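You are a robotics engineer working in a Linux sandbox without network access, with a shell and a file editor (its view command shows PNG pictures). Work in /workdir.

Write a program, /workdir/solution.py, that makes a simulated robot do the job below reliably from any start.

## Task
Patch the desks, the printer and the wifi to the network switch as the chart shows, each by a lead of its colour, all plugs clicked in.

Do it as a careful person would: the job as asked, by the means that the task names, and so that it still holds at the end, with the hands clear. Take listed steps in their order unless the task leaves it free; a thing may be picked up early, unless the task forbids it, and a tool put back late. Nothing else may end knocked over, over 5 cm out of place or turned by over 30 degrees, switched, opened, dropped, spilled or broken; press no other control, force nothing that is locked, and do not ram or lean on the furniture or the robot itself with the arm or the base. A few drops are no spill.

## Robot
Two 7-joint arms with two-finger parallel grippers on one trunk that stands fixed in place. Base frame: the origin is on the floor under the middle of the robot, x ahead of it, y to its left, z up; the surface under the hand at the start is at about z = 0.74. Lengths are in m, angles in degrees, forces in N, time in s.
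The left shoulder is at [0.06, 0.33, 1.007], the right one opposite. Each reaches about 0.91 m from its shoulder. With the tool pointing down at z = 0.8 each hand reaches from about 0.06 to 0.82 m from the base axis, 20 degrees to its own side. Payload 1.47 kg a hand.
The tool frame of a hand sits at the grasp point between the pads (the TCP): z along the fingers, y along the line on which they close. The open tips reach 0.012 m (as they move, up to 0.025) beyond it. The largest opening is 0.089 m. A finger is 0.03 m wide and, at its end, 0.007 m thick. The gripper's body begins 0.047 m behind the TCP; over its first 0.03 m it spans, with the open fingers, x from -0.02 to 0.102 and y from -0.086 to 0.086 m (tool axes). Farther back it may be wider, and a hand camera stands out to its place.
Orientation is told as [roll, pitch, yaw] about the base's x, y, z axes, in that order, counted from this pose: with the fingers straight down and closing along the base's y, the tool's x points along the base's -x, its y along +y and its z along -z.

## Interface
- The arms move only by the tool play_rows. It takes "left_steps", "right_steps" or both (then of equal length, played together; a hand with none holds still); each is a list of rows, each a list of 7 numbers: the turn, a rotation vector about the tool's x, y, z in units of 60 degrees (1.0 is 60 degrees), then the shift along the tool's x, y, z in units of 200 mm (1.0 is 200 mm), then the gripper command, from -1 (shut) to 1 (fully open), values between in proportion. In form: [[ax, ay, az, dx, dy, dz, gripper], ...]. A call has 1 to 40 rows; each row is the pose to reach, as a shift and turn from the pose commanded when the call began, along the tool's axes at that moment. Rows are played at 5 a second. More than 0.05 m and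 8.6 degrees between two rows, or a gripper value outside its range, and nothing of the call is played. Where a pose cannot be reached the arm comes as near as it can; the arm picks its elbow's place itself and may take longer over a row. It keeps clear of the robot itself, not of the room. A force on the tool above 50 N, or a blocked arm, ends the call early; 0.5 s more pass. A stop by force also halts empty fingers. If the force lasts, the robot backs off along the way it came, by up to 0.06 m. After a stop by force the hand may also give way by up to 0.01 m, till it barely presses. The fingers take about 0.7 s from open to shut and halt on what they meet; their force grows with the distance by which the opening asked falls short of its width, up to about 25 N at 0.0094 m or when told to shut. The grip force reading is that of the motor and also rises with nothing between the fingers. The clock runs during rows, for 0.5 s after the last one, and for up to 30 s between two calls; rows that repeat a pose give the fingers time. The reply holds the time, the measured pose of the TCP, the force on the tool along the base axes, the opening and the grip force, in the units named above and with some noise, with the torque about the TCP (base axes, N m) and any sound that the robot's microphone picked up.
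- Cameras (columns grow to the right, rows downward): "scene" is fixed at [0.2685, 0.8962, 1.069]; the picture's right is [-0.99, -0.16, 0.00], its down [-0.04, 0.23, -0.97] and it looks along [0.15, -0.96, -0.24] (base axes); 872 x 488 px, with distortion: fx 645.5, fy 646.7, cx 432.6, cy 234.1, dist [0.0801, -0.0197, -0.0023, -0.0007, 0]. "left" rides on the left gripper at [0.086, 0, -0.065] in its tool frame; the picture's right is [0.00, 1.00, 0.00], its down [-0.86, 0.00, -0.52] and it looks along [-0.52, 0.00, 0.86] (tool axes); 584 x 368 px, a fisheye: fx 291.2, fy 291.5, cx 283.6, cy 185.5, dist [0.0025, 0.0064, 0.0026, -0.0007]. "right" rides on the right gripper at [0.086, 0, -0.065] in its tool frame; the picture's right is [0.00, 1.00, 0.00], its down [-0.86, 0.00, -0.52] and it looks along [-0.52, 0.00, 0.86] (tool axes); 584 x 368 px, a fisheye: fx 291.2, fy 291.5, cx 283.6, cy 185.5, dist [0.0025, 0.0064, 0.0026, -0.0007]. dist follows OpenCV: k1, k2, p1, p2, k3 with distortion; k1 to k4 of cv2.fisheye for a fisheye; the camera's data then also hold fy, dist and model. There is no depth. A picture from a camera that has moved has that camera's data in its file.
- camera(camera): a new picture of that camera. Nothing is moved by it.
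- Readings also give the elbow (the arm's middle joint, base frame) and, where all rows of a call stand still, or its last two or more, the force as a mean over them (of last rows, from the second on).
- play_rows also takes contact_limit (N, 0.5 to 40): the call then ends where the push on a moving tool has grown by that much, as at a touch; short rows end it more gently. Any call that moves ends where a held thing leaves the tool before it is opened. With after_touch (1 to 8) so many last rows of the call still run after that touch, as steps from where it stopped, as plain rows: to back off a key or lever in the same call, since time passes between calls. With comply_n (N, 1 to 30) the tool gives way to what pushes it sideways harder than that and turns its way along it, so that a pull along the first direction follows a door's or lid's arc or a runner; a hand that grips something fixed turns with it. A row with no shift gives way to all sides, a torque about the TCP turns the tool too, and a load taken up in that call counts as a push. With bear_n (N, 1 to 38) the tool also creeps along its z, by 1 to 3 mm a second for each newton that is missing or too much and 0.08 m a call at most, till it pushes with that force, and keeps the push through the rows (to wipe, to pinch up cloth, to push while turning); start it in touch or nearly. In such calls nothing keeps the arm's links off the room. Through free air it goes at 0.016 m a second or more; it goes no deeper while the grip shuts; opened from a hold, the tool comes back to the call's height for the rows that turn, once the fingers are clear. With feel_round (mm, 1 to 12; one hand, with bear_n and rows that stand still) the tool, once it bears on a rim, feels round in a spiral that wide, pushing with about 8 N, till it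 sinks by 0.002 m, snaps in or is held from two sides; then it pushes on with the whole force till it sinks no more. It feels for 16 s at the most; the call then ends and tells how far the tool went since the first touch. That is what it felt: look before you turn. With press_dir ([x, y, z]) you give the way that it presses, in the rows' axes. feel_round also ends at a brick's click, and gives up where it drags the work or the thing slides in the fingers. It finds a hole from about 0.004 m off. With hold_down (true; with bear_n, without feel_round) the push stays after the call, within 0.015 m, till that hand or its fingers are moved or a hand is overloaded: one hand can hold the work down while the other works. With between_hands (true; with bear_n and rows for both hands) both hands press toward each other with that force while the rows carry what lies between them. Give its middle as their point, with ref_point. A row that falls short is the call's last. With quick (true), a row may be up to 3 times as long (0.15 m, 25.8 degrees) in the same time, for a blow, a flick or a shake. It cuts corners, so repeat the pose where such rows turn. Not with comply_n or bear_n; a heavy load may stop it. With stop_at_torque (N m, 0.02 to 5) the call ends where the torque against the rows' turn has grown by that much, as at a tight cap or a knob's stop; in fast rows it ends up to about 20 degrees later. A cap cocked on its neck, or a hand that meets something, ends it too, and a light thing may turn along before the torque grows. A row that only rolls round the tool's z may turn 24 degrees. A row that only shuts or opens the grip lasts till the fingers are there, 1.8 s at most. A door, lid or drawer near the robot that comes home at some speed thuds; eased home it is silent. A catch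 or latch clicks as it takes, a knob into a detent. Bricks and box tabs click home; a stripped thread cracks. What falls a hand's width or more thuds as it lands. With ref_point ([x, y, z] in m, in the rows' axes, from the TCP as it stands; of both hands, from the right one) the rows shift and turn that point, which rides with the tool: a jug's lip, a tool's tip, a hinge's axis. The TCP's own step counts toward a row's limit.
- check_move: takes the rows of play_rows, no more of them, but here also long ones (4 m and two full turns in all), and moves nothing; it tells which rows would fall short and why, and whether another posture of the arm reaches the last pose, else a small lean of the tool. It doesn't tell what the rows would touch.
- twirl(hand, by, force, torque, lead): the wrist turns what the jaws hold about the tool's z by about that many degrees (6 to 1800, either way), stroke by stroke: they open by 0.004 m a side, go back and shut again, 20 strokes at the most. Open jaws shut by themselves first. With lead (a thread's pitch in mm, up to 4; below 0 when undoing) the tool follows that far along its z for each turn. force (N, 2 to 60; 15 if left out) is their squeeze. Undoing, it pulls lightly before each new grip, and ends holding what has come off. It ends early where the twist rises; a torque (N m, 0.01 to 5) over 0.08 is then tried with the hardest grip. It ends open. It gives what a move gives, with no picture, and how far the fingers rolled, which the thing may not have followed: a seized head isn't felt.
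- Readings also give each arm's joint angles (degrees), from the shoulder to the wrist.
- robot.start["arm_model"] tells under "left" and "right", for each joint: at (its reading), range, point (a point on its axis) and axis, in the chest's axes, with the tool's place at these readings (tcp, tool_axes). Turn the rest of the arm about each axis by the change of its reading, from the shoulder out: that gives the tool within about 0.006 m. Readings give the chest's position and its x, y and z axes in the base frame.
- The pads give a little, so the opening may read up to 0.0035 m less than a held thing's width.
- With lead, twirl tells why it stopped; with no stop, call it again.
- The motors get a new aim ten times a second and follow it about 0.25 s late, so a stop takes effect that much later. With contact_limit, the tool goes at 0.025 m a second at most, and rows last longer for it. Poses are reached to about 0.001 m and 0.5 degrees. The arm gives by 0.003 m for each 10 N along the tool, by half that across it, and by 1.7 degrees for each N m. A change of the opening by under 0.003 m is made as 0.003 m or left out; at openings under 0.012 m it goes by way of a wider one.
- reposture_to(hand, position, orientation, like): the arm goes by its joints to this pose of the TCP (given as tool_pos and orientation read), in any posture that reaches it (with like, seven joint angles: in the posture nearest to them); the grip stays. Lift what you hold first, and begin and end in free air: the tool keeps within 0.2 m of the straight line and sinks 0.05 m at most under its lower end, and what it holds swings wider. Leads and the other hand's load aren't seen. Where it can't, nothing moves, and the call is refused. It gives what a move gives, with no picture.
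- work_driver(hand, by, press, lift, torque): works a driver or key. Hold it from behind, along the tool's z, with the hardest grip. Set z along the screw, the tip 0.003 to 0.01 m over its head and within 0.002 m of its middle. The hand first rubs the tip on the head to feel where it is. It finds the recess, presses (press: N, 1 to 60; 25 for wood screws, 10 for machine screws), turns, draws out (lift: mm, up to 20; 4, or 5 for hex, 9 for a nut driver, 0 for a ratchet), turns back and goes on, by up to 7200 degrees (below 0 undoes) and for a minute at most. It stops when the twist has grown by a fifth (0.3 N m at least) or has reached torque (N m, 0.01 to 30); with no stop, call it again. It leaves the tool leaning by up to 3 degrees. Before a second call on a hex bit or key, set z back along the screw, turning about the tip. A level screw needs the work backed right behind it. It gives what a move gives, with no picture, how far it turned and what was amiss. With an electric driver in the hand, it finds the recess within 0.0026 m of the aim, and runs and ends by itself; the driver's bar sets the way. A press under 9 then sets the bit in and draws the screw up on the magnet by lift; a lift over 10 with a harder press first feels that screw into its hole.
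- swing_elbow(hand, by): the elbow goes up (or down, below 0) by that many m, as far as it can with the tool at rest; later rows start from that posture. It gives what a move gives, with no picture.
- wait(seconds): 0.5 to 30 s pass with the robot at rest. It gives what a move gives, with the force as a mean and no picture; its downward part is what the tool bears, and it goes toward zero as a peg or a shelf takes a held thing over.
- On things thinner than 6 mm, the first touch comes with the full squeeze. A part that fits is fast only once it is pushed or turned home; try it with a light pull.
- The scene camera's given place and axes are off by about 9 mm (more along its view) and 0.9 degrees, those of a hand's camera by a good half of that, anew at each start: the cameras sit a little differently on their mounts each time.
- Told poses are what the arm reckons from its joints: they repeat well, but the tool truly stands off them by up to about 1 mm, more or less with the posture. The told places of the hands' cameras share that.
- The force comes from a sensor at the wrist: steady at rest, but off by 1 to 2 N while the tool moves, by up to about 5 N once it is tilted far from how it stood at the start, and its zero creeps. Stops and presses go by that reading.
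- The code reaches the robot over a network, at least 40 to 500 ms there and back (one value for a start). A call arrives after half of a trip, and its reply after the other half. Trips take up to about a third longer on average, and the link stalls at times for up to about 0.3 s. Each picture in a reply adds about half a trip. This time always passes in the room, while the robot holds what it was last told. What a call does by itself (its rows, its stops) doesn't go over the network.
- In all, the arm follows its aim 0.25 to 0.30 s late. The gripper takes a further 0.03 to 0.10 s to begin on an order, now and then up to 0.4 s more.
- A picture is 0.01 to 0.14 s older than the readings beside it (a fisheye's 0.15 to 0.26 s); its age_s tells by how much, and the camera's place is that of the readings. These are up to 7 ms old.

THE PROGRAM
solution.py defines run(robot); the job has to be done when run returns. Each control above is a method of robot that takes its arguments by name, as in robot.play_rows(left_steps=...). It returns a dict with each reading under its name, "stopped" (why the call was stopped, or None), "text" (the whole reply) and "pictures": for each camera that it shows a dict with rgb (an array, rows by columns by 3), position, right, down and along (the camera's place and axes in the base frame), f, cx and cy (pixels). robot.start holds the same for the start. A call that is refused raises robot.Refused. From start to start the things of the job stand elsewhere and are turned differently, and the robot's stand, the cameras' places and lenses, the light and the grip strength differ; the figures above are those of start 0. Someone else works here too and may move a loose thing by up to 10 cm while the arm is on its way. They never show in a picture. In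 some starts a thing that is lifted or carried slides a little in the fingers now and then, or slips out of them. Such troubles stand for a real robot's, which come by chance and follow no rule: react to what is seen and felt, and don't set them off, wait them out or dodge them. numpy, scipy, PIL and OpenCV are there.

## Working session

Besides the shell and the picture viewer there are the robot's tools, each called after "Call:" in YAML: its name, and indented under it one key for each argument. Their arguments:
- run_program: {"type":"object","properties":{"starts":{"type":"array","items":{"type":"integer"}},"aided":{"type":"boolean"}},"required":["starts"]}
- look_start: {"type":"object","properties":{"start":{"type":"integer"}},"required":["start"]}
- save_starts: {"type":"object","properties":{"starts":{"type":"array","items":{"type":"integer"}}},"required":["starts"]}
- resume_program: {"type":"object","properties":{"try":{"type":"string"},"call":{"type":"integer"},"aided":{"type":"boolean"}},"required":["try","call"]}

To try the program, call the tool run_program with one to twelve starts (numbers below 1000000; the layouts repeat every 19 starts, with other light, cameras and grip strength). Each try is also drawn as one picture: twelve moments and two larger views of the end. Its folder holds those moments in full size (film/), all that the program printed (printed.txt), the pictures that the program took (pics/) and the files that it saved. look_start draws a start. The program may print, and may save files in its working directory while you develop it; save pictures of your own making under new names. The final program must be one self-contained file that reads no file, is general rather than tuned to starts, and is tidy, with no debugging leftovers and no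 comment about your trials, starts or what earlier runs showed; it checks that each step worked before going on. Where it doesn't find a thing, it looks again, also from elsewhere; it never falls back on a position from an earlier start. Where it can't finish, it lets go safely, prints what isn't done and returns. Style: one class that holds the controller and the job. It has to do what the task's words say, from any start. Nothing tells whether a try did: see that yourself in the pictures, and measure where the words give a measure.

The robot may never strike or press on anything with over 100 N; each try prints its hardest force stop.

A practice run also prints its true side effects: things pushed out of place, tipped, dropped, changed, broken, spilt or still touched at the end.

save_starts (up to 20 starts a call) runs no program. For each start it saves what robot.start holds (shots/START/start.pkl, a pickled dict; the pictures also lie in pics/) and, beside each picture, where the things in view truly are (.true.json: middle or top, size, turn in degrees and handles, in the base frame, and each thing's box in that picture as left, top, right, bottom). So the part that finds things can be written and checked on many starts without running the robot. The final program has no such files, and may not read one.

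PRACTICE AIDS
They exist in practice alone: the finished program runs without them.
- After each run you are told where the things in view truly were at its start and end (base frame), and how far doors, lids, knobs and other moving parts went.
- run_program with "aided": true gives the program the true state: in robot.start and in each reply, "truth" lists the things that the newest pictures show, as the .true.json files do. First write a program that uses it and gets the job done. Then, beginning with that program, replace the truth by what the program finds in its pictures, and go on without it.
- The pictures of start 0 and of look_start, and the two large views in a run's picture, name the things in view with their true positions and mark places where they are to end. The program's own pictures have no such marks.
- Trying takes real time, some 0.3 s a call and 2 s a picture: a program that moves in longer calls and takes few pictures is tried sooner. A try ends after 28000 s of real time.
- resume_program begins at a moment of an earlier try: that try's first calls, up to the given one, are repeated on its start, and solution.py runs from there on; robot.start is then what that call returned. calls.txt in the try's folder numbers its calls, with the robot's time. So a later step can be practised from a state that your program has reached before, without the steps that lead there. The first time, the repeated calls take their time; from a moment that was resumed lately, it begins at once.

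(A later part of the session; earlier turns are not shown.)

```bash
cd /workdir && sed -n 420,802p src/e_job.py
```

```text
        return [*{(hold.hand, hold.pose[5] // 60, hold.index < 0): hold for hold in holds}.values()]

    def barred(self, bench, lead, hand):
        """Whether a hand can reach its plug of a lead but finds no room for its fingers."""
        plug = lead.plugs[hand]
        return (any(self.stances(hand, plug.pose[:3] + GRIP_HEIGHT * UP, plug.pose[5]))
                and not self.plan_grasp(without(bench, [lead.plugs[OTHER[hand]]]), hand, plug, self.job_for(lead)))

    def plan_move(self, bench, lead, others):
        """How to move a lead that cannot be picked up: draw it from under the patched ones, or swing a plug to its hand."""
        room = room_plan(without(bench, lead.plugs.values()), others)
        holds = {part: self.best_holds(bench, lead, part) for part in ("bend", *HANDS)}
        moves = [*draws(lead), *(move for hand in HANDS if holds[hand] for move in swings(lead, hand))]
        barred = [hand for hand in HANDS if self.barred(bench, lead, hand)]
        for move in moves:
            move.undone = lead.woven and lead.woven - weave_after(lead, move)
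            move.cost += move_cost(bench, room, lead, move) - 2.5 * move.undone - 10 * (move.undone > 0)
            left_barred = sum(np.linalg.norm((move.plugs[hand] - lead.plugs[hand].pose)[:2]) < 0.02 for hand in barred)
            move.cost += 4 * (0 < left_barred == len(barred)) + 2.5 * self.moves.count((lead.colour, move.part))
        best = SimpleNamespace(cost=50, route=None)
        for move, hold in sorted([(move, hold) for move in moves for hold in holds[move.part]],
                                 key=lambda pair: pair[0].cost + pair[1].cost):
            if move.cost + hold.cost > best.cost:
                break
            route = [turned(hold.pose, lead.bend, part * move.turn) + [*(part * move.shift), move.lift, 0, 0, 0]
                     for part in (0, 0.5, 1)]
            if all(self.can_stand(hold.hand, pose) for pose in [*route, at_height(route[-1], TABLE_Z + TIP_LENGTH)]):
                cost = move.cost + hold.cost + (move.undone <= 0 and self.awkwardness(move.plugs, lead.bend + move.shift))
                if cost < best.cost:
                    best = SimpleNamespace(cost=cost, hold=hold, route=route, move=move, colour=lead.colour)
        return best if best.route else None

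    def job_for(self, lead):
        """A lead's own job, or else the widest open one of its colour, whose cord will cover least."""
        jobs = [job for job in self.jobs if job.colour == lead.colour and not job.seated]
        return lead.job or max(jobs, key=lambda job: np.ptp(self.arc(job)[:, 1]), default=None)

    def rank(self, bench, leads):
        """Order the leads from the top down; first the one in hand, then those that would be worst off under patched cords."""
        off_zone = distances(bench, zone_plan(bench, [self.arc(job) for job in self.jobs]))
        under = np.zeros((len(leads), len(leads)))
        for k, lead in enumerate(leads):
            met = [crossings(bench, lead, other) if other is not lead else [] for other in leads]
            weaves = [weave(crossed) if self.patience > 0 else 0 for crossed in met]
            lead.crossed, lead.woven = [pair for pair in zip(leads, met) if pair[1]], sum(weaves)
            under[k] = np.where(weaves, 0, [underneath(essential(crossed)) + 0.3 * underneath(crossed) for crossed in met])
        beneath = np.clip(2 * (under - under.T) - 0.5, 0, 1)
        urgencies = np.zeros(len(leads))
        for k, lead in enumerate(leads):
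            exposed = min(plan_at(bench, off_zone, plug.pose) for plug in lead.plugs.values()) < 0.02
            trapped = plan_at(bench, off_zone, lead.bend) < 0.02
            span = np.ptp(self.arc(self.job_for(lead))[:, 1])
            urgencies[k] = max(6 * trapped, exposed * (1.75 + 5 * span), 3 * (lead.bend[0] < bench.edge - 0.04))
        for k, lead in enumerate(leads):
            lead.pickup = self.plan_pickup(bench, lead)
            in_hand = self.in_hand is not None and np.linalg.norm(lead.cord - self.in_hand, axis=1).min() < 0.025
            lead.cost = ((lead.pickup.cost if lead.pickup else 0) - 50 * bool(lead.job) - 4 * in_hand
                         + 10 * beneath[k].sum() + 6 * bool(lead.woven)
                         - urgencies[k] - (beneath[:, k] * urgencies).max()
                         + 0.7 * sum(np.linalg.norm(lead.cord - place, axis=1).min() < 0.012 for place in self.tried))
        return sorted(leads, key=lambda lead: lead.cost)

    # ------------------------------------------------------------ handling

    def approach(self, hand, pose, opening):
        """Bring a hand over a pose while the other one, if empty, keeps aside."""
        self.opening[hand] = opening
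        poses = {other: self.parking(other) for other in HANDS if not self.holding(other)}
        above = at_height(pose, max(pose[2] + 0.07, TABLE_Z + 0.105))
        if not (self.travel({**poses, hand: at_height(pose, TRAVEL_Z)}, hold=0) and self.go(hand, above, hold=2)):
            return False
        miss = self.pose[hand] - above
        return np.linalg.norm(miss[:3]) < 0.006 and np.linalg.norm(miss[3:]) < 3

    def take(self, hand, pose):
        """Come down round a thing and shut the fingers; give the width held, or zero if stopped too high."""
        self.lower(hand, pose)
        if self.pose[hand][2] > pose[2] + 0.004:
            return 0.0
        self.grip(hand, 0.0)
        return self.width(hand)

    def let_go(self, hand, opening):
        self.grip(hand, opening)
        self.rise(hand)

    def put_down(self, hand):
        """Lower what a hand holds where it is, and let go."""
        if self.holding(hand):
            self.lower(hand, at_height(self.pose[hand], TABLE_Z + TIP_LENGTH + 0.002))
        self.in_hand = self.pose[hand][:2]
        self.grip(hand, self.width(hand) + 0.01)
        self.carry({hand: [self.pose[hand] + 0.018 * HIGHER]})
        self.let_go(hand, 0.055)

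    def tip_over(self, hand):
        """Roll a held plug that lies on its side, now one way and now the other, and let it drop onto its face."""
        start = self.pose[hand]
        for roll in np.array([1, -1, 0.8, -0.8]) * (65 if len(self.tried) % 2 else -65):
            route = [rolled(at_height(start, TABLE_Z + 0.03 + GRIP_HEIGHT), part * roll) for part in (0, 0.5, 1)]
            if all(self.can_stand(hand, pose) for pose in route):
                self.carry({hand: route})
                self.grip(hand, 0.03)
                self.carry({hand: [self.pose[hand] + 0.05 * HIGHER, at_height(start, CARRY_Z)]})
                break

    def take_plug(self, hand, pose):
        """Grip a plug: deeper if it is caught aslant, and from either side if the jaws turn it on edge. Give the width held."""
        width = self.take(hand, pose)
        if 0.0151 < width < 0.019:
            self.grip(hand, width + 0.005)
            width = self.take(hand, at_height(pose, max(pose[2] - 0.003, TABLE_Z + TIP_LENGTH + 0.002)))
        for slanted in (rolled(pose + 0.001 * HIGHER, roll) for roll in (22, -22)):
            if 0.011 < width < FLAT_WIDTH and self.can_stand(hand, slanted):
                self.grip(hand, 0.021)
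                self.carry({hand: [slanted]})
                self.grip(hand, 0.0)
                self.carry({hand: [pose + 0.001 * HIGHER]})
                width = self.width(hand)
        return width

    def pick(self, bench, grasp):
        """Check from above that a plug is still there, and grip it; note its place in the hand."""
        hand, plug = grasp.hand, grasp.plug
        if not self.approach(hand, grasp.pose, grasp.opening):
            return False
        view = self.look_at_leads(hand)
        found = fit_plug([view, *bench.views], plug.colour, plug.pose, 0.6, 5).pose
        if plug_scores([view], plug.colour, found[None])[0] < 0.3:
            return False
        if found[2] < TABLE_Z + 0.0075:
            found[2], found[4] = TABLE_Z + BODY[2] / 2, 0.0
        turn = wrap(found[5] - plug.pose[5])
        pose = np.array([*(found[:3] - grasp.back * direction(found[5]) + GRIP_HEIGHT * UP), *grasp.pose[3:5], grasp.pose[5] + turn])
        self.go(hand, at_height(pose, self.pose[hand][2] - 0.015), hold=0)
        width = self.take_plug(hand, pose)
        if not FLAT_WIDTH < width < 0.0165:
            if 0.011 < width <= FLAT_WIDTH:
                self.tip_over(hand)
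            self.tried.append(pose[:2])
            self.let_go(hand, grasp.opening)
            return False
        offset = (found[:3] - self.measured(hand)[:3]) @ plug_axes(np.array([0, 0, 0, 0, -grasp.pitch, found[5]]))
        grasp.ahead, grasp.below, grasp.rests = offset[0], -offset[2], [at_height(pose, SWING_Z)]
        return True

    def find_partner(self, grasp, others):
        """Map the second plug of a lead anew, as the first one may have dragged it along, but not up to another lead's."""
        colour, place = grasp.plug.colour, grasp.plug.pose[:2]
        bench = self.look_round(grasp.hand, grasp.pose)
        radius = min([0.11, *(0.6 * np.linalg.norm(other.pose[:2] - place) for other in others if other.colour == colour)])
        plugs = [plug for plug in find_plugs(bench, colour, 3, self.seated_poses(colour))
                 if np.linalg.norm(plug.pose[:2] - place) < radius]
        add_plugs(bench, others)
        return bench, min(plugs, key=lambda plug: np.linalg.norm(plug.pose[:2] - place), default=None)

    def pick_up(self, bench, plan, job, others):
        """Take each loose plug of a lead in its hand; give the grasps that were made."""
        first, second = plan.grasps[0], plan.grasps[-1]
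        if not self.pick(bench, first):
            return []
        if first is second:
            return [first]
        first.rests = np.linspace(leaning(plan.swing[2], first, 0), plan.swing[1], 5)
        route = plan.swing
        for _ in range(2):
            if not (self.can_stand(first.hand, route[0]) and self.carry({first.hand: route}) and self.holding(first.hand)):
                break
            near, plug = self.find_partner(second, others)
            grasp = plug and self.plan_grasp(near, second.hand, plug, job, daring=3)
            if grasp and self.pick(near, grasp):
                first.rests = [self.pose[first.hand]]
                return [first, grasp]
            self.go(second.hand, at_height(self.pose[second.hand], TRAVEL_Z))
            if plug:
                route = [leaning(plan.swing[2] + 0.4 * (plan.swing[2] - plan.swing[1]), first, 2 * LEAN)]
            else:       # it has come along; legs that are twisted together unwind as they hang
                self.travel({second.hand: self.parking(second.hand)})
                inward = max(bench.edge + 0.1 - plan.swing[0][0], 0) * AHEAD
                route = [at_height(plan.swing[0], PARKING_Z) + inward, plan.swing[2] + inward]
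                first.rests += inward
        return [first]

    def aiming(self, grasp, job, aim):
        """The tool pose that gives the held plug an aim at its port."""
        kind = BOX_OF[grasp.hand]
        heading = self.boxes[kind][3]
        nose = self.port(job, kind) + plug_axes(np.array([0, 0, 0, 0, 0, heading])) @ aim[:3]
        axes = plug_axes(np.array([0, 0, 0, aim[3], aim[4] - grasp.pitch, heading]))
        pitch = np.radians(grasp.pitch)
        place = nose - axes @ [grasp.ahead + NOSE_TIP * np.cos(pitch), 0, -grasp.below - NOSE_TIP * np.sin(pitch)]
        sign = -1 if grasp.flip else 1
        return np.array([*place, sign * aim[3], sign * (aim[4] - grasp.pitch), heading + grasp.flip])

    def push(self, grasp, job, aim):
        """Push the held plug into its port, rocking it if it binds; give its depth, infinite at the click."""
        hand = grasp.hand
        start = self.aiming(grasp, job, aim - 0.004 * INWARD)
        self.go(hand, start, step=0.005)
        rest, give = self.force(hand), np.zeros(5)
        depth, reached, rock, rocks = 0.008, 0.006, 0, [2.5, -2.5, 5, -5, 0, 0, 0]
        while rocks:
            pose = self.aiming(grasp, job, aim + give + [depth, 0, 0, 0, rock] - (depth - reached) * SAG)
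            moved = self.go(hand, pose, step=0.004, hold=0, pressing=True)
            if "snap" in self.sounds:
                return np.inf
            load, reached = self.force(hand) - rest, self.measured(hand)[0] - start[0] - 0.004
            if not moved or reached > SEATED_DEPTH + 0.005 or (-load[0] > 10 and reached < 0.0055):
                break
            if -load[0] > 14:
                rock = rocks.pop(0)
            limit = 18 if reached < CATCH_DEPTH else 24 if len(rocks) > 3 else 34
            depth += min(0.003, (limit + load[0]) / 2000)
            give[1:3] += load[1:] * 0.0002
        self.go(hand, self.measured(hand), start, step=0.004, hold=0)
        return reached

    def push_home(self, grasp, job):
        """Try aims around the one that took the held plug deepest, until it clicks."""
        best, deepest, tried = np.array([0, 0, 0.0005, 0, 0]), -np.inf, []
        for _ in SEARCH:
            aim = next(aim for aim in best + SEARCH if not any(np.allclose(aim, other) for other in tried))
            if not self.gripper_clear(self.aiming(grasp, job, aim + (SEATED_DEPTH - 0.002) * INWARD), 0.0):
                depth = 0.0
            elif (depth := self.push(grasp, job, aim)) > SEATED_DEPTH + 0.005 or self.width(grasp.hand) < 0.011:
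                return depth == np.inf
            if depth > deepest + 0.0007:
                best, deepest = aim, depth
            tried.append(aim)
        return False

    def present(self, grasps, job):
        """Lift the held lead, away from the table's edge and over the others, and bring its plugs before their ports."""
        poses = {grasp.hand: self.aiming(grasp, job, np.zeros(5)) for grasp in grasps}
        for height in (SWING_Z + 0.015, TRAVEL_Z, HANGING_Z)[:len(grasps) + 1]:
            inward = (height == TRAVEL_Z) * max(0, *(self.middle[0] - TABLE_DEPTH + 0.13 - self.pose[hand][0] for hand in poses))
            if not (all(map(self.holding, poses)) and self.hoist({hand: self.pose[hand] + inward * AHEAD for hand in poses}, height)):
                return False
        if len(grasps) == 2 and not self.travel({hand: at_height(pose - 0.16 * AHEAD, HANGING_Z) for hand, pose in poses.items()},
                                                step=0.025):
            return False
        return self.carry({hand: [at_height(pose - 0.024 * AHEAD, CARRY_Z)] for hand, pose in poses.items()})

    def insert(self, grasp, job):
        """Look how a plug lies in the hand, seat it, and let go of it."""
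        hand = grasp.hand
        if not grasp.flip:
            self.go(hand, self.pose[hand], hold=0)
            plug_in_hand(self.look(hand), self.measured(hand), grasp)
        ready = self.aiming(grasp, job, -0.009 * INWARD)
        if not (self.gripper_clear(ready) and self.carry({hand: [at_height(ready, ready[2] + 0.02)]})):
            return False
        self.lower(hand, ready)
        if self.pose[hand][2] > ready[2] + 0.004 or not self.push_home(grasp, job):
            self.carry({hand: [at_height(ready - 0.005 * AHEAD, CARRY_Z)]})
            return False
        job.seated.add(BOX_OF[hand])
        self.go(hand, self.measured(hand), hold=0, pressing=True)
        self.let_go(hand, 0.021)
        return True

    def front_rests(self, grasp, job):
        """Poses over the front of the table to which a held plug can go with its lead's other end seated."""
        hand, side = grasp.hand, SIDE[grasp.hand]
        poses = [np.array([self.middle[0] - 0.255, self.port(job, BOX_OF[OTHER[hand]])[1] + side * aside, SWING_Z,
                           0, 0, side * 60 + grasp.flip]) for aside in np.linspace(0.12, 0.26, 8)]
        return [pose for pose in poses if reaches(hand, pose)] or poses[-1:]

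    def lay_aside(self, bench, grasps):
        """Take the empty hands away and lay each plug that is still held on the roomiest of its resting places."""
        for hand in HANDS:
            if not self.holding(hand):
                self.let_go(hand, 0.021)
                self.go(hand, at_height(self.pose[hand], max(self.pose[hand][2], TRAVEL_Z)), hold=0)
                self.travel({hand: self.parking(hand)})
        room = room_plan(bench)
        rests = {grasp.hand: grasp.rests[cramp(bench, room, np.array(grasp.rests)[:, [0, 1, 5]] - [0, 0, grasp.flip]).argmin()]
                 for grasp in grasps if self.holding(grasp.hand)}
        if rests:
            height = HANGING_Z if len(rests) == 2 else max(self.pose[hand][2] for hand in rests)
            if self.hoist({hand: self.pose[hand] for hand in rests}, height):
                self.hoist(rests, height)
            self.carry({hand: [rest] for hand, rest in rests.items()})
        for hand in rests:
            self.put_down(hand)

    def patch_lead(self, bench, lead, others):
        """Take a lead up by its plugs and seat them; if that fails, lay it down and give false."""
        job = self.job_for(lead)
        grasps = self.pick_up(bench, lead.pickup, job, seen_plugs(others))
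        if len(grasps) == len(lead.plugs) and self.present(grasps, job):
            for grasp in grasps:
                if not (all(self.holding(g.hand) or BOX_OF[g.hand] in job.seated for g in grasps) and self.insert(grasp, job)):
                    break
        if len(job.seated) == 2:
            self.in_hand = None
            self.moves.clear()
            return True
        self.tried += [grasp.pose[:2] for grasp in lead.pickup.grasps]
        for grasp in grasps if job.seated else ():
            grasp.rests = self.front_rests(grasp, job)
        self.lay_aside(without(bench, lead.plugs.values()), grasps)
        return False

    def drag(self, plan):
        """Take a lead along a route and lay it down; false if it was missed or is caught."""
        hand, pose = plan.hold.hand, plan.hold.pose
        self.tried.append(pose[:2])
        self.moves.append((plan.colour, plan.move.part))
        self.patience -= plan.move.undone > 0
        if not self.approach(hand, pose, plan.hold.opening):
            return False
        if not 0.001 < plan.hold.core - self.take(hand, pose) < 0.006:
            self.tried += [pose[:2]] * 3
            self.let_go(hand, plan.hold.opening)
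            return False
        arrived = self.carry({hand: plan.route})
        if not arrived and self.holding(hand):
            self.tried += [pose[:2] + along * direction(pose[5])[:2] for along in np.linspace(-0.025, 0.025, 6)]
        self.put_down(hand)
        return arrived

    def unplug(self, bench, job):
        """Take out the one seated plug of a lead whose other plug cannot be got at."""
        hand = next(hand for hand in HANDS if BOX_OF[hand] in job.seated)
        pose = self.seated_pose(job, BOX_OF[hand]) + [-0.0085, 0, GRIP_HEIGHT, 0, 0, 0]
        if self.approach(hand, pose, 0.021) and self.take(hand, pose) > 0.011:
            self.go(hand, pose - 0.035 * AHEAD, step=0.004)
            if self.holding(hand):
                job.seated.clear()
        grasp = SimpleNamespace(hand=hand, flip=0)
        grasp.rests = self.front_rests(grasp, job)
        if job.seated:
            self.grip(hand, 0.021)
        self.lay_aside(bench, [grasp])
        return not job.seated

    # ------------------------------------------------------------ the job

    def next_action(self, bench):
        """The action that patches a lead or brings one to where that can be done; none if there is no need or no way."""
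        self.check_seated(bench)
        leads = [lead for lead in self.find_leads(bench) if self.job_for(lead)]
        add_plugs(bench, seen_plugs(leads))
        options = []
        for lead in self.rank(bench, leads):
            if options and lead.cost > min(options)[0] and not lead.woven:
                continue
            others = [other for other in leads if other is not lead]
            if lead.pickup:
                options.append((lead.cost, len(options), functools.partial(self.patch_lead, bench, lead, others)))
            elif lead.job:
                options.append((lead.cost, len(options), functools.partial(self.unplug, bench, lead.job)))
            if (lead.woven or not lead.pickup) and not lead.job and (plan := self.plan_move(bench, lead, others)):
                options.append((lead.cost + plan.cost, len(options), functools.partial(self.drag, plan)))
        return min(options)[2] if options else None

    def patch(self):
        """Work through the chart, surveying the bench before each move and after the last."""
        failures = idle = 0
        for _ in range(8 * len(self.jobs)):
            action = self.next_action(self.survey(failures))
            failures = 0 if action and action() else failures + 1
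            idle = 0 if action else idle + 1
            if idle > 5 or (idle and all(len(job.seated) == 2 for job in self.jobs)):
                break

    def run(self):
        if not self.find_boxes():
            print("Not done: the panel and the switch were not found.")
        elif not self.find_jobs():
            print("Not done: the chart could not be read.")
        else:
            self.patch()
        self.park()
        for job in self.jobs:
            if len(job.seated) < 2:
                print(f"Not done: the {COLOURS[job.colour]} lead from panel port {job.ports['panel'] + 1} "
                      f"to switch port {job.ports['switch'] + 1}.")


def run(robot):
    Patcher(robot).run()
```

```bash
cd /workdir && cat src/d_plan.py; cat src/z_dev.py
```

```text
# ---------------------------------------------------------------- room for the hands

def stretch(hand, pose):
    """How far the wrist is from the shoulder with a hand at a pose."""
    axis = tool_axes(*pose[3:])[:, 2]
    offset = pose[:3] - WRIST * axis - SHOULDER * [1, SIDE[hand], 1]
    return np.hypot(offset @ axis, np.linalg.norm(np.cross(offset, axis)) - WRIST_CRANK)


def reaches(hand, pose):
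    """Whether a hand can stand at a pose, clear of both shoulders.

    A hand that is turned inward of its arm makes the elbow swing out, on the right toward the file rack.
    """
    own, other = (pose[:2] - SHOULDER[:2] * [1, side] for side in (SIDE[hand], -SIDE[hand]))
    least = max(28 - 90 * np.hypot(*own), {"left": -12, "right": 6}[hand])
    return (FOLDED < stretch(hand, pose) < REACH and np.hypot(*own) > 0.23 and np.hypot(*other) > 0.275
            and SIDE[hand] * pose[1] > -0.25 and least < SIDE[hand] * (pose[5] - heading_of(own)) < 300)


@functools.cache
def gripper_points():
    """Points all over the fingers, their links, the gripper's body, its camera and the wrist, in the tool frame."""
    blocks = (((-0.015, 0.015), 0.025, (-0.018, TIP_LENGTH)), ((-0.02, 0.02), 0.05, (-0.04, -0.03)),
              ((-0.022, 0.022), 0.066, (-0.06, -0.042)), ((-0.035, 0.035), 0.053, (-0.2, -0.047)),
              ((-0.055, 0.0), 0.04, (-0.2, -0.083)), ((0.035, 0.115), 0.025, (-0.12, -0.045)),
              ((-0.05, 0.05), 0.05, (-WRIST - 0.05, -WRIST)))
    return np.vstack([lattice(np.linspace(*x, 5), np.linspace(-y, y, 7), np.linspace(*z, 2)) for x, y, z in blocks])


def gripper_at(pose):
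    return pose[:3] + gripper_points() @ tool_axes(*pose[3:]).T


def hand_balls(hand, pose):
    """The middles and radii of balls that cover the fingers, the camera, the gripper and the forearm."""
    local = np.array([[0, 0, 0], [0.09, 0, -0.08], *[[0, 0, -back] for back in np.linspace(0.06, WRIST + 0.02, 6)]])
    middles = pose[:3] + local @ tool_axes(*pose[3:]).T
    forearm = np.outer([0.05, 0.1, 0.15, 0.2], direction(heading_of(SHOULDER * [1, SIDE[hand], 1] - middles[-1])))
    return np.vstack([middles, middles[-1] + forearm]), np.repeat([0.03, 0.035, 0.058], [1, 1, 10])


def hands_apart(hand, pose, other_pose, margin=0.01):
    """Whether a hand can come down to a pose beside the other one, each on its own side."""
    others, other_radii = hand_balls(OTHER[hand], other_pose)
    middles, radii = hand_balls(hand, pose)
    lifts = np.linspace(0, max(TRAVEL_Z - pose[2], 0), 4)[:, None, None, None] * UP
    gaps = np.linalg.norm(middles[:, None] + lifts - others, axis=-1) - radii[:, None] - other_radii
    return gaps.min() > margin and SIDE[hand] * (pose[1] - other_pose[1]) > 0.02


def leaning(pose, grasp, angle):
    """A pose with the hand of this grasp leaning toward its own side."""
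    return np.array([*pose[:3], SIDE[grasp.hand] * (angle if grasp.flip else -angle), *pose[4:]])


def rolled(pose, roll):
    """A pose with the hand rolled about the plug between its finger tips."""
    plug = pose[:3] + GRIP_HEIGHT * tool_axes(*pose[3:])[:, 2]
    return np.array([*(plug - GRIP_HEIGHT * tool_axes(roll, *pose[4:])[:, 2]), roll, *pose[4:]])


def seen_plugs(leads):
    """The leads' loose plugs, but for those that are only guessed."""
    return [plug for lead in leads for plug in lead.plugs.values() if plug.score > 0]


def add_plugs(bench, plugs):
    """Mark plugs on the bench, with their noses, which have no colour, as things that no finger may come down on."""
    spots = lattice(np.arange(-BODY[0] / 2, NOSE_TIP - 0.001, 0.001), np.linspace(-0.005, 0.005, 11), [-0.004, 0, 0.004])
    for plug in plugs:
        cells = np.int32(np.round((plug.pose[:3] + spots @ plug_axes(plug.pose).T - bench.low) / bench.cell))
        bench.filled[tuple(cells.clip(0, np.array(bench.filled.shape) - 1).T)] = 3


def without(bench, plugs):
    """The bench with these plugs and their halves of the cord taken off it."""
    kept = np.ones(bench.filled.shape[:2], np.uint8)
    for plug in plugs:
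        cells = plan_cells(bench, np.vstack([plug.pose[:2] + 0.022 * direction(plug.pose[5])[:2], plug.cord]))
        cv2.polylines(kept, [cells], False, 0, 6)
        cv2.polylines(kept, [cells[:2]], False, 0, 10)
    return SimpleNamespace(**{**vars(bench), "filled": bench.filled * kept[..., None]})


def clutter(bench, pose, opening, core):
    """The volume of leads, in cubic mm, in the way of fingers that come down round a core this wide."""
    spots = lattice(np.linspace(-0.016, 0.016, 17), np.arange(core / 2 + 0.003, opening / 2 + 0.013, 0.002),
                    np.arange(0.004, 0.05, 0.004))
    spots = spots[(spots[:, 1] < opening / 2 + 0.0075) | (spots[:, 2] > 0.014)]
    axes = np.array([direction(pose[5]), direction(pose[5] + 90), UP])
    return 16 * filled_at(bench, pose[:3] - TIP_LENGTH * UP + np.vstack([spots, spots * [1, -1, 1]]) @ axes).sum()


def room_plan(bench, leads=()):
    """For each place, the distances to the nearest lead and to the nearest plug, with these leads drawn in."""
    taken = np.uint8(cv2.blur(bench.filled.max(2), (2, 2)) > 0.4)
    plugs = np.zeros_like(taken)
    cv2.polylines(taken, [plan_cells(bench, lead.cord) for lead in leads], False, 1, 2)
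    for plug in seen_plugs(leads):
        cv2.polylines(plugs, [plan_cells(bench, plug.pose[:3] + np.outer([-0.008, 0.021], direction(plug.pose[5])))], False, 1, 5)
    return SimpleNamespace(leads=distances(bench, taken | plugs), plugs=distances(bench, plugs))


def cramp(bench, room, poses):
    """How cramped plugs would lie at these x, y and headings; over 1 if other plugs would bar the fingers."""
    forward = np.stack([np.cos(np.radians(poses[..., 2])), np.sin(np.radians(poses[..., 2]))], -1)
    along = poses[..., None, :2] + np.array([-0.025, -0.01, 0.005, 0.02])[:, None] * forward[..., None, :]
    off_leads = np.minimum(plan_at(bench, room.leads, along), plan_at(bench, bench.off_arcs, along))
    off_plugs = plan_at(bench, room.plugs, along[..., :3, :]).min(-1)
    return np.clip(1 - off_leads / 0.035, 0, 1).mean(-1) + np.interp(off_plugs, [0.014, 0.027], [1, 0])


def arc_outline(ports):
    """The corners of the blunt V in which a patched lead hangs between two ports, the left one first."""
    left, right = (port[:2] for port in ports)
    sag = np.sqrt(max((CORD_LENGTH / 2 - 0.015) ** 2 - np.sum((left - right) ** 2) / 4, 0))
    apex = (left + right) / 2 - [0.042 + sag, 0]
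    return np.array([left, left - [0.064, 0], apex + [0, 0.016], apex - [0, 0.016], right - [0.064, 0], right])


# ---------------------------------------------------------------- moving a loose lead

def trailed(pose, bend, shift):
    """Where a plug trails to as its lead's bend is shifted."""
    leg = pose[:2] - bend
    return turned(pose, bend, wrap(heading_of(leg - shift) - heading_of(leg))) + [*shift, 0, 0, 0, 0]


def draws(lead):
    """The ways to draw a lead back by its bend, each a turn about the bend and a shift, with the plugs' new poses."""
    middle = np.mean([plug.pose for plug in lead.plugs.values()], axis=0)
    for slant, length in itertools.product(range(-60, 61, 15), np.arange(0.04, 0.26, 0.015)):
        shift = length * direction(heading_of(lead.bend - middle[:2]) + slant)[:2]
        yield SimpleNamespace(part="bend", turn=trailed(middle, lead.bend, shift)[5] - middle[5], shift=shift, lift=0.02, cost=0,
                              plugs={hand: trailed(plug.pose, lead.bend, shift) for hand, plug in lead.plugs.items()})


def swings(lead, part):
    """The same for swinging one plug round the bend and pulling it on; the legs may cross only to undo a weave."""
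    plug, other, side = lead.plugs[part], lead.plugs[OTHER[part]], SIDE[part]
    for turn, length in np.vstack([lattice(np.arange(-90, 121, 3), [0]), lattice(np.arange(-90, 121, 10), np.arange(0.04, 0.21, 0.04))]):
        turn *= side
        heading = heading_of(plug.pose[:2] - lead.bend) + turn
        shift = length * direction(heading)[:2]
        plugs = {part: turned(plug.pose, lead.bend, turn) + [*shift, 0, 0, 0, 0], OTHER[part]: trailed(other.pose, lead.bend, shift)}
        spread = spread_of([plugs[hand] for hand in HANDS], lead.bend + shift)
        if (-45 if lead.woven else 12) < spread < 105 and abs(turn) + 100 * length > 7:
            yield SimpleNamespace(part=part, turn=turn, shift=shift, lift=0.05, plugs=plugs,
                                  cost=2 * (spread < 12) + 3 * (plug is other))


def weave_after(lead, move):
    """By how many crossings a lead stays woven with others, if a swung leg comes to lie on top of all."""
    if move.part == "bend" or move.shift.any():
        return lead.woven
    way = SIDE[move.part]
    cord, pose = lead.cord[::way], move.plugs[move.part]
    met = [(other, [(i if way > 0 else len(cord) - 2 - i, j, lower) for i, j, lower in crossed[::way]]) for other, crossed in lead.crossed]
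    free = min([len(cord) // 2, *(i for _, crossed in met for i, _, lower in crossed if lower)])
    if free < 24:
        return lead.woven
    leg = np.linspace(pose[:2] + 0.014 * direction(pose[5])[:2], cord[free], free + 1)
    woven = 0
    for other, crossed in met:
        after = [(i, j, False) for i, j in crossing_places(leg, other.cord)] + [place for place in crossed if place[0] >= free]
        woven += max(weave(after), weave(crossed) * (len(after) >= len(crossed)))
    return woven


def move_cost(bench, room, lead, move):
    """What speaks against a move: its length, the leads that it sweeps or drags over, and how it leaves the plugs and the bend."""
    before, after = np.array([plug.pose for plug in lead.plugs.values()]), np.array([move.plugs[hand] for hand in lead.plugs])
    bend = lead.bend + move.shift
    legs = np.linspace(np.linspace(before[:, :2], lead.bend, 7), np.linspace(after[:, :2], bend, 7), 6)
    swept = plan_at(bench, room.leads, legs) < 0.012
    pulls = np.linspace(0, 1, 12)[1:, None, None] * move.shift
    slack = before[:, :2] - lead.bend - pulls
    trails = lead.bend + pulls + slack * np.linalg.norm(slack + pulls, axis=-1, keepdims=True) / np.linalg.norm(slack, axis=-1, keepdims=True)
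    hooking = (plan_at(bench, room.leads, trails) < 0.012) & (plan_at(bench, bench.off_arcs, trails) > 0.015)
    dragged = hooking.any(0) & [move.shift.any() and hand != move.part for hand in lead.plugs]
    return (3 * np.linalg.norm((after - before)[:, :2], axis=1).max() + abs(move.turn) / 150
            + 2 * swept.mean() + 5 * swept[-1].mean() * (not lead.sure)
            + np.sum(dragged * (3 - hooking.argmax(0) / 5))
            + 2 * cramp(bench, room, after[:, [0, 1, 5]]).sum()
            + 120 * np.maximum(0.03 - plan_at(bench, bench.off_arcs, after), 0).sum() + 8 * (plan_at(bench, bench.off_arcs, bend) == 0)
            + np.interp(abs(spread_of(after, bend)), [4, 8.5, 18], [3, 0.5, 0])
            + np.interp(bench.edge - bend[0], [0, 0.05, 0.11, 0.12], [0, 0.2, 1, 100])
            + np.interp(after[:, 0].min() - bench.edge, [0.04, 0.05, 0.08], [100, 1, 0])
            + np.interp(bench.end - legs[-1, ..., 1].max(), [0, 0.04], [4, 0])
            + 100 * np.clip(legs[-1, ::6, :, 0] - np.maximum(legs[0, ::6, :, 0], bench.edge + TABLE_DEPTH - 0.04), 0, 0.1).max())


# ================= development hooks (not in the final file)
import glob, sys, os, time, pickle, traceback
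np.set_printoptions(precision=4, suppress=True, linewidth=200)
PAL = np.array([[255,120,40],[40,200,40],[0,220,255],[40,40,255]], np.float32)
def draw(bench, plugs=(), marks=(), k=2, title=''):
    im = cv2.resize(np.clip(bench.plans @ PAL, 0, 255).astype(np.uint8), None, fx=k, fy=k, interpolation=cv2.INTER_LINEAR)
    px = lambda p: np.int32(((np.asarray(p)[..., :2] - bench.low[:2]) / bench.cell[:2] + 0.5)[..., ::-1] * k * 8)
    for p in plugs:
        if hasattr(p, 'cord'):
            for q in px(p.cord): cv2.circle(im, tuple(int(v) for v in q), 6, (255,255,255), -1, cv2.LINE_AA, 3)
        c = np.array([[-1,-1,0],[1,-1,0],[1.9,0,0],[1,1,0],[-1,1,0]]) * BODY / 2
        cv2.polylines(im, [px(p.pose[:3] + c @ plug_axes(p.pose * [1,1,1,0,1,1]).T)], True, (255,255,255), 1, cv2.LINE_AA, 3)
    for m in marks: cv2.polylines(im, [px(np.array([q[:2] for q in m]))], False, (255,0,255), 1, cv2.LINE_AA, 3)
    im = im[::-1, ::-1].copy()
    for p in plugs:
        if hasattr(p, 'score'):
            u = px(p.pose[:3]) // 8; cv2.putText(im, f'{p.score*100:.0f}', (int(im.shape[1]-u[0]-8), int(im.shape[0]-u[1]-26)), 0, 0.4, (200,200,200), 1)
    cv2.putText(im, title, (4, 16), 0, 0.55, (255,255,255), 1)
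    return im
def short(v):
    if isinstance(v, SimpleNamespace):
        if hasattr(v, 'grid'): return 'B'
        return '{' + ' '.join(f'{k}={short(x)}' for k, x in vars(v).items() if k not in ('cord', 'job', 'plug', 'plugs', 'pickup', 'lift')) + '}'
    if isinstance(v, np.ndarray): return '[' + ' '.join(f'{x:.4f}' if i < 3 else f'{x:.1f}' for i, x in enumerate(v.ravel())) + ']'
    if isinstance(v, (tuple, list)): return '(' + ', '.join(map(short, v)) + ')'
    if isinstance(v, (float, np.floating)): return f'{v:.4f}'
    return str(v)
class Spy:
    def __init__(s, robot): s.r = robot; s.start = robot.start; s.n = 0; s.t0 = time.time(); s.Refused = robot.Refused; s.pic = None
    def play_rows(s, **kw):
        s.n += 1; L = s.r.play_rows(**kw)
        ex = [l[:150] for l in L['text'].split('\n') if not l.startswith(('left_','right_','chest','clock','left joints','right joints','truth','stops so far'))]
        hs = [h for h in HANDS if h + '_steps' in kw]
        ex = [l for l in ex if not l.startswith('hardest')]
        for h in hs:
            print(f"      #{s.n} t={L['clock']} {h[0]} n={len(kw[h+'_steps'])} cl={kw.get('contact_limit')} p={L[h+'_tool_pos']} o={L[h+'_orientation']} F={L[h+'_ft_force']} w={L[h+'_opening']} J={[round(a) for a in L[h+'_joint angles']]} ez={L[h+'_elbow'][2]:.2f}", *(ex if h == hs[-1] else []))
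        return L
    def reposture_to(s, **kw):
        s.n += 1
        try: L = s.r.reposture_to(**kw)
        except s.Refused as e: print('      REFUSED', kw, e); raise
        h = kw['hand']; print(f"      #{s.n} t={L['clock']} reposture {h} J={[round(a) for a in L[h+'_joint angles']]} p={L[h+'_tool_pos']}", L['stopped']); return L
    def swing_elbow(s, **kw):
        s.n += 1; L = s.r.swing_elbow(**kw); print(f"      #{s.n} t={L['clock']} ELBOW J={[round(a) for a in L['right_joint angles']]} e={L['right_elbow']}", L['stopped']); return L
    def camera(s, **kw):
        s.n += 1; L = s.r.camera(**kw); s.pic = L['pictures'][kw['camera']]; s.truth = L.get('truth'); return L
DROPS = os.getcwd().split('start')[-1].isdigit() and 1900 <= int(os.getcwd().split('start')[-1]) < 3800
class Dev(Patcher):
    patches = 0; stage = None; cap = 20 if DROPS else 44
    def drop(s, hand):
        print('  DROP', hand, 'left the tool'); s.grip(hand, 0.04); s.go(hand, s.pose[hand] + [0, 0, 0.01, 0, 0, 0]); s.grip(hand, 0.0)
    def present(s, grasps, job):
        s.patches += 1; s.kind = (s.patches // 2 + int(os.getcwd().split('start')[-1])) % 4 if DROPS and s.patches % 2 and len(grasps) == 2 else None
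        s.stage = 0; s.victim = grasps[-1].hand
        try: return super().present(grasps, job)
        finally: s.stage = None
    def carry(s, routes):
        r = super().carry(routes)
        if s.stage is not None:
            s.stage += 1
            if s.kind == s.stage - 1 < 3: s.drop(s.victim); return False
        return r
    patience = 6; step = -1; shots = []; plugs = []; marks = []; bench = None
    def look(s, hand):
        v = super().look(hand)
        s.shots.append(dict(n=s.robot.n, hand=hand, tool=s.measured(hand), opening=v.opening, png=cv2.imencode('.png', np.uint8(v.rgb))[1], pic={k: x for k, x in s.robot.pic.items() if k != 'rgb'}))
        return v
    def survey(s, attempt):
        s.flush(); s.step += 1; s.shots = []; s.plugs = []; s.marks = []; s.bench = None
        s.state = pickle.dumps(dict(call=s.robot.n, boxes=s.boxes, mounts=s.mounts, middle=s.middle, jobs=s.jobs, patience=s.patience, tried=s.tried, moves=s.moves, in_hand=s.in_hand, pose=s.pose, opening=s.opening))
        print(f"== step {s.step} call {s.robot.n} t={s.reply['clock']} real={time.time()-s.robot.t0:.0f} cpu={time.process_time():.0f} seated={sum(len(j.seated) for j in s.jobs)}")
        import ctypes, gc; gc.collect(); trim = ctypes.CDLL('libc.so.6').malloc_trim; trim(0)
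        s.bench = super().survey(attempt); s.flush(); trim(0)
        if s.step >= s.cap: raise KeyError('limit')
        print('  seated fill', [round(float(filled_at(s.bench, s.seated_pose(j, k)[:3] + lattice([-0.008, -0.004, 0.0], [-0.003, 0.003], [-0.002, 0.002])).mean()), 2) for j in s.jobs for k in j.seated])
        return s.bench
    def flush(s):
        if s.bench is not None:
            pickle.dump(dict(state=pickle.loads(s.state), shots=s.shots), open(f'step{s.step:02d}.pkl', 'wb'))
            cv2.imwrite(f'map{s.step:02d}.png', draw(s.bench, s.plugs, s.marks, title=f"{os.path.basename(os.getcwd())} step {s.step}"))
    def rank(s, bench, leads):
        r = super().rank(bench, leads); print('  under', *[f"{COLOURS[a.colour][0]}{a.bend[1]:.2f}/{COLOURS[b.colour][0]}:" + ','.join(f"{i}{'u' if u else 'o'}{j}" for i, j, u in c) + ' WOVEN' * bool(weave(c)) for a in leads for b, c in a.crossed if a.bend[1] > b.bend[1]]); s.plugs = [p for l in leads for p in l.plugs.values()]
        for l in r: print(f"  lead {COLOURS[l.colour]} cost={l.cost:.2f} pickup={l.pickup and round(l.pickup.cost, 2)} job={bool(l.job)} sure={l.sure}", *[f"{h[0]}:{short(p.pose)}/{getattr(p, 'score', 0):.2f}" for h, p in l.plugs.items()])
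        return r
    def patch_lead(s, bench, lead, leads):
        job = s.job_for(lead); print('  PATCH', COLOURS[lead.colour], job.ports, short(lead.pickup))
        s.marks += [[lead.pickup.grasps[0].pose, *lead.pickup.swing]] + [[p.pose, s.port(job, BOX_OF[h])] for h, p in lead.plugs.items()]; s.flush()
        return super().patch_lead(bench, lead, leads)
    def drag(s, plan):
        print('  DRAG', 'draw' if plan.move.part == 'bend' else ('unweave' if plan.move.undone > 0 else 'swing') + plan.move.part[0], COLOURS[int(plan_at(s.bench, s.bench.plans, plan.hold.pose).argmax())], short(SimpleNamespace(hold=plan.hold, route=plan.route, cost=plan.cost)), 'PRED', short(list(plan.move.plugs.values()))); s.marks += [plan.route] + [[q[:2] + 0.027 * direction(q[5])[:2], q[:2] - 0.03 * direction(q[5])[:2]] for q in plan.move.plugs.values()]; s.flush(); return super().drag(plan)
    def look_round(s, hand, pose):
        b = super().look_round(hand, pose); cv2.imwrite(f'mini{s.step:02d}.png', draw(b, title='mini')); return b
    def insert(s, grasp, job):
        if grasp.flip: s.inhand(grasp, 'pre')
        r = super().insert(grasp, job)
        if s.kind == 3 and grasp.hand != s.victim: s.drop(s.victim)
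        print(f'  inhand a{grasp.ahead*1000:.1f} b{grasp.below*1000:.1f} p{grasp.pitch:.1f}'); s.flush(); return r
    def push(s, grasp, job, aim):
        print('  > push', short(aim)); r = super().push(grasp, job, aim); print('  < push', short(r)); return r
    def inhand(s, grasp, tag):
        s.go(grasp.hand, s.pose[grasp.hand], hold=0); v = s.look(grasp.hand); s.shots[-1].update(tag=tag, grasp={k: x for k, x in vars(grasp).items() if k != 'plug'}, colour=grasp.plug.colour, truth=s.robot.truth); s.flush()
def _log(name, args=False):
    f = getattr(Dev, name)
    def g(s, *a, **k):
        if args: print(f'  > {name}', *map(short, a), short(a[1].plug) if name == 'pick' else '')
        r = f(s, *a, **k); print(f'  < {name}', short(r)); return r
    setattr(Dev, name, g)
for _n in ('pick', 'take', 'put_down', 'unplug', 'lay_aside', 'tip_over'): _log(_n, True)
for _n in ('find_boxes', 'find_jobs', 'find_partner', 'present', 'push_home', 'insert'): _log(_n)
def _na(s, b):
    a = Patcher.next_action(s, b); print('  < advance', bool(a)); return a
Dev.next_action = _na
Dev.advance = lambda s, b: (a := s.next_action(b)) and a()
_pp = pair_plugs
def pair_plugs(bench, plugs, complete):
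    j = list(_pp(bench, plugs, complete))
    if plugs and not complete: print('  pairs', COLOURS[plugs[0].colour], complete, len(j), [round(float(getattr(p, 'score', 9)), 2) for p in plugs])
    return j
def run(robot):
    real = sys.stdout; sys.stdout = open('out.txt', 'w', buffering=1); p = Dev(Spy(robot))
    try:
        if robot.start['clock'] > 1:
            for f in glob.glob(open('/workdir/resume.txt').read().split()[0] + '/step*.pkl'):
                st = pickle.load(open(f, 'rb'))['state']
                if f"call {st['call']} t=" in open(os.path.dirname(f) + '/out.txt').read() and abs(float(open(os.path.dirname(f) + '/out.txt').read().split(f"call {st['call']} t=")[1].split()[0]) - robot.start['clock']) < 15:
                    vars(p).update(st); print('RESUMED', f)
            p.cap = int(open('/workdir/resume.txt').read().split()[1]); p.patch(); p.park()
        else: p.run()
    except Exception: traceback.print_exc(file=sys.stdout)
    p.flush()
    m = f"END steps={p.step} seated={sum(len(j.seated) for j in p.jobs)} t={p.reply['clock']} real={time.time()-p.robot.t0:.0f} cpu={time.process_time():.0f}"
    print(m); print(m, file=real); sys.stdout = real
```

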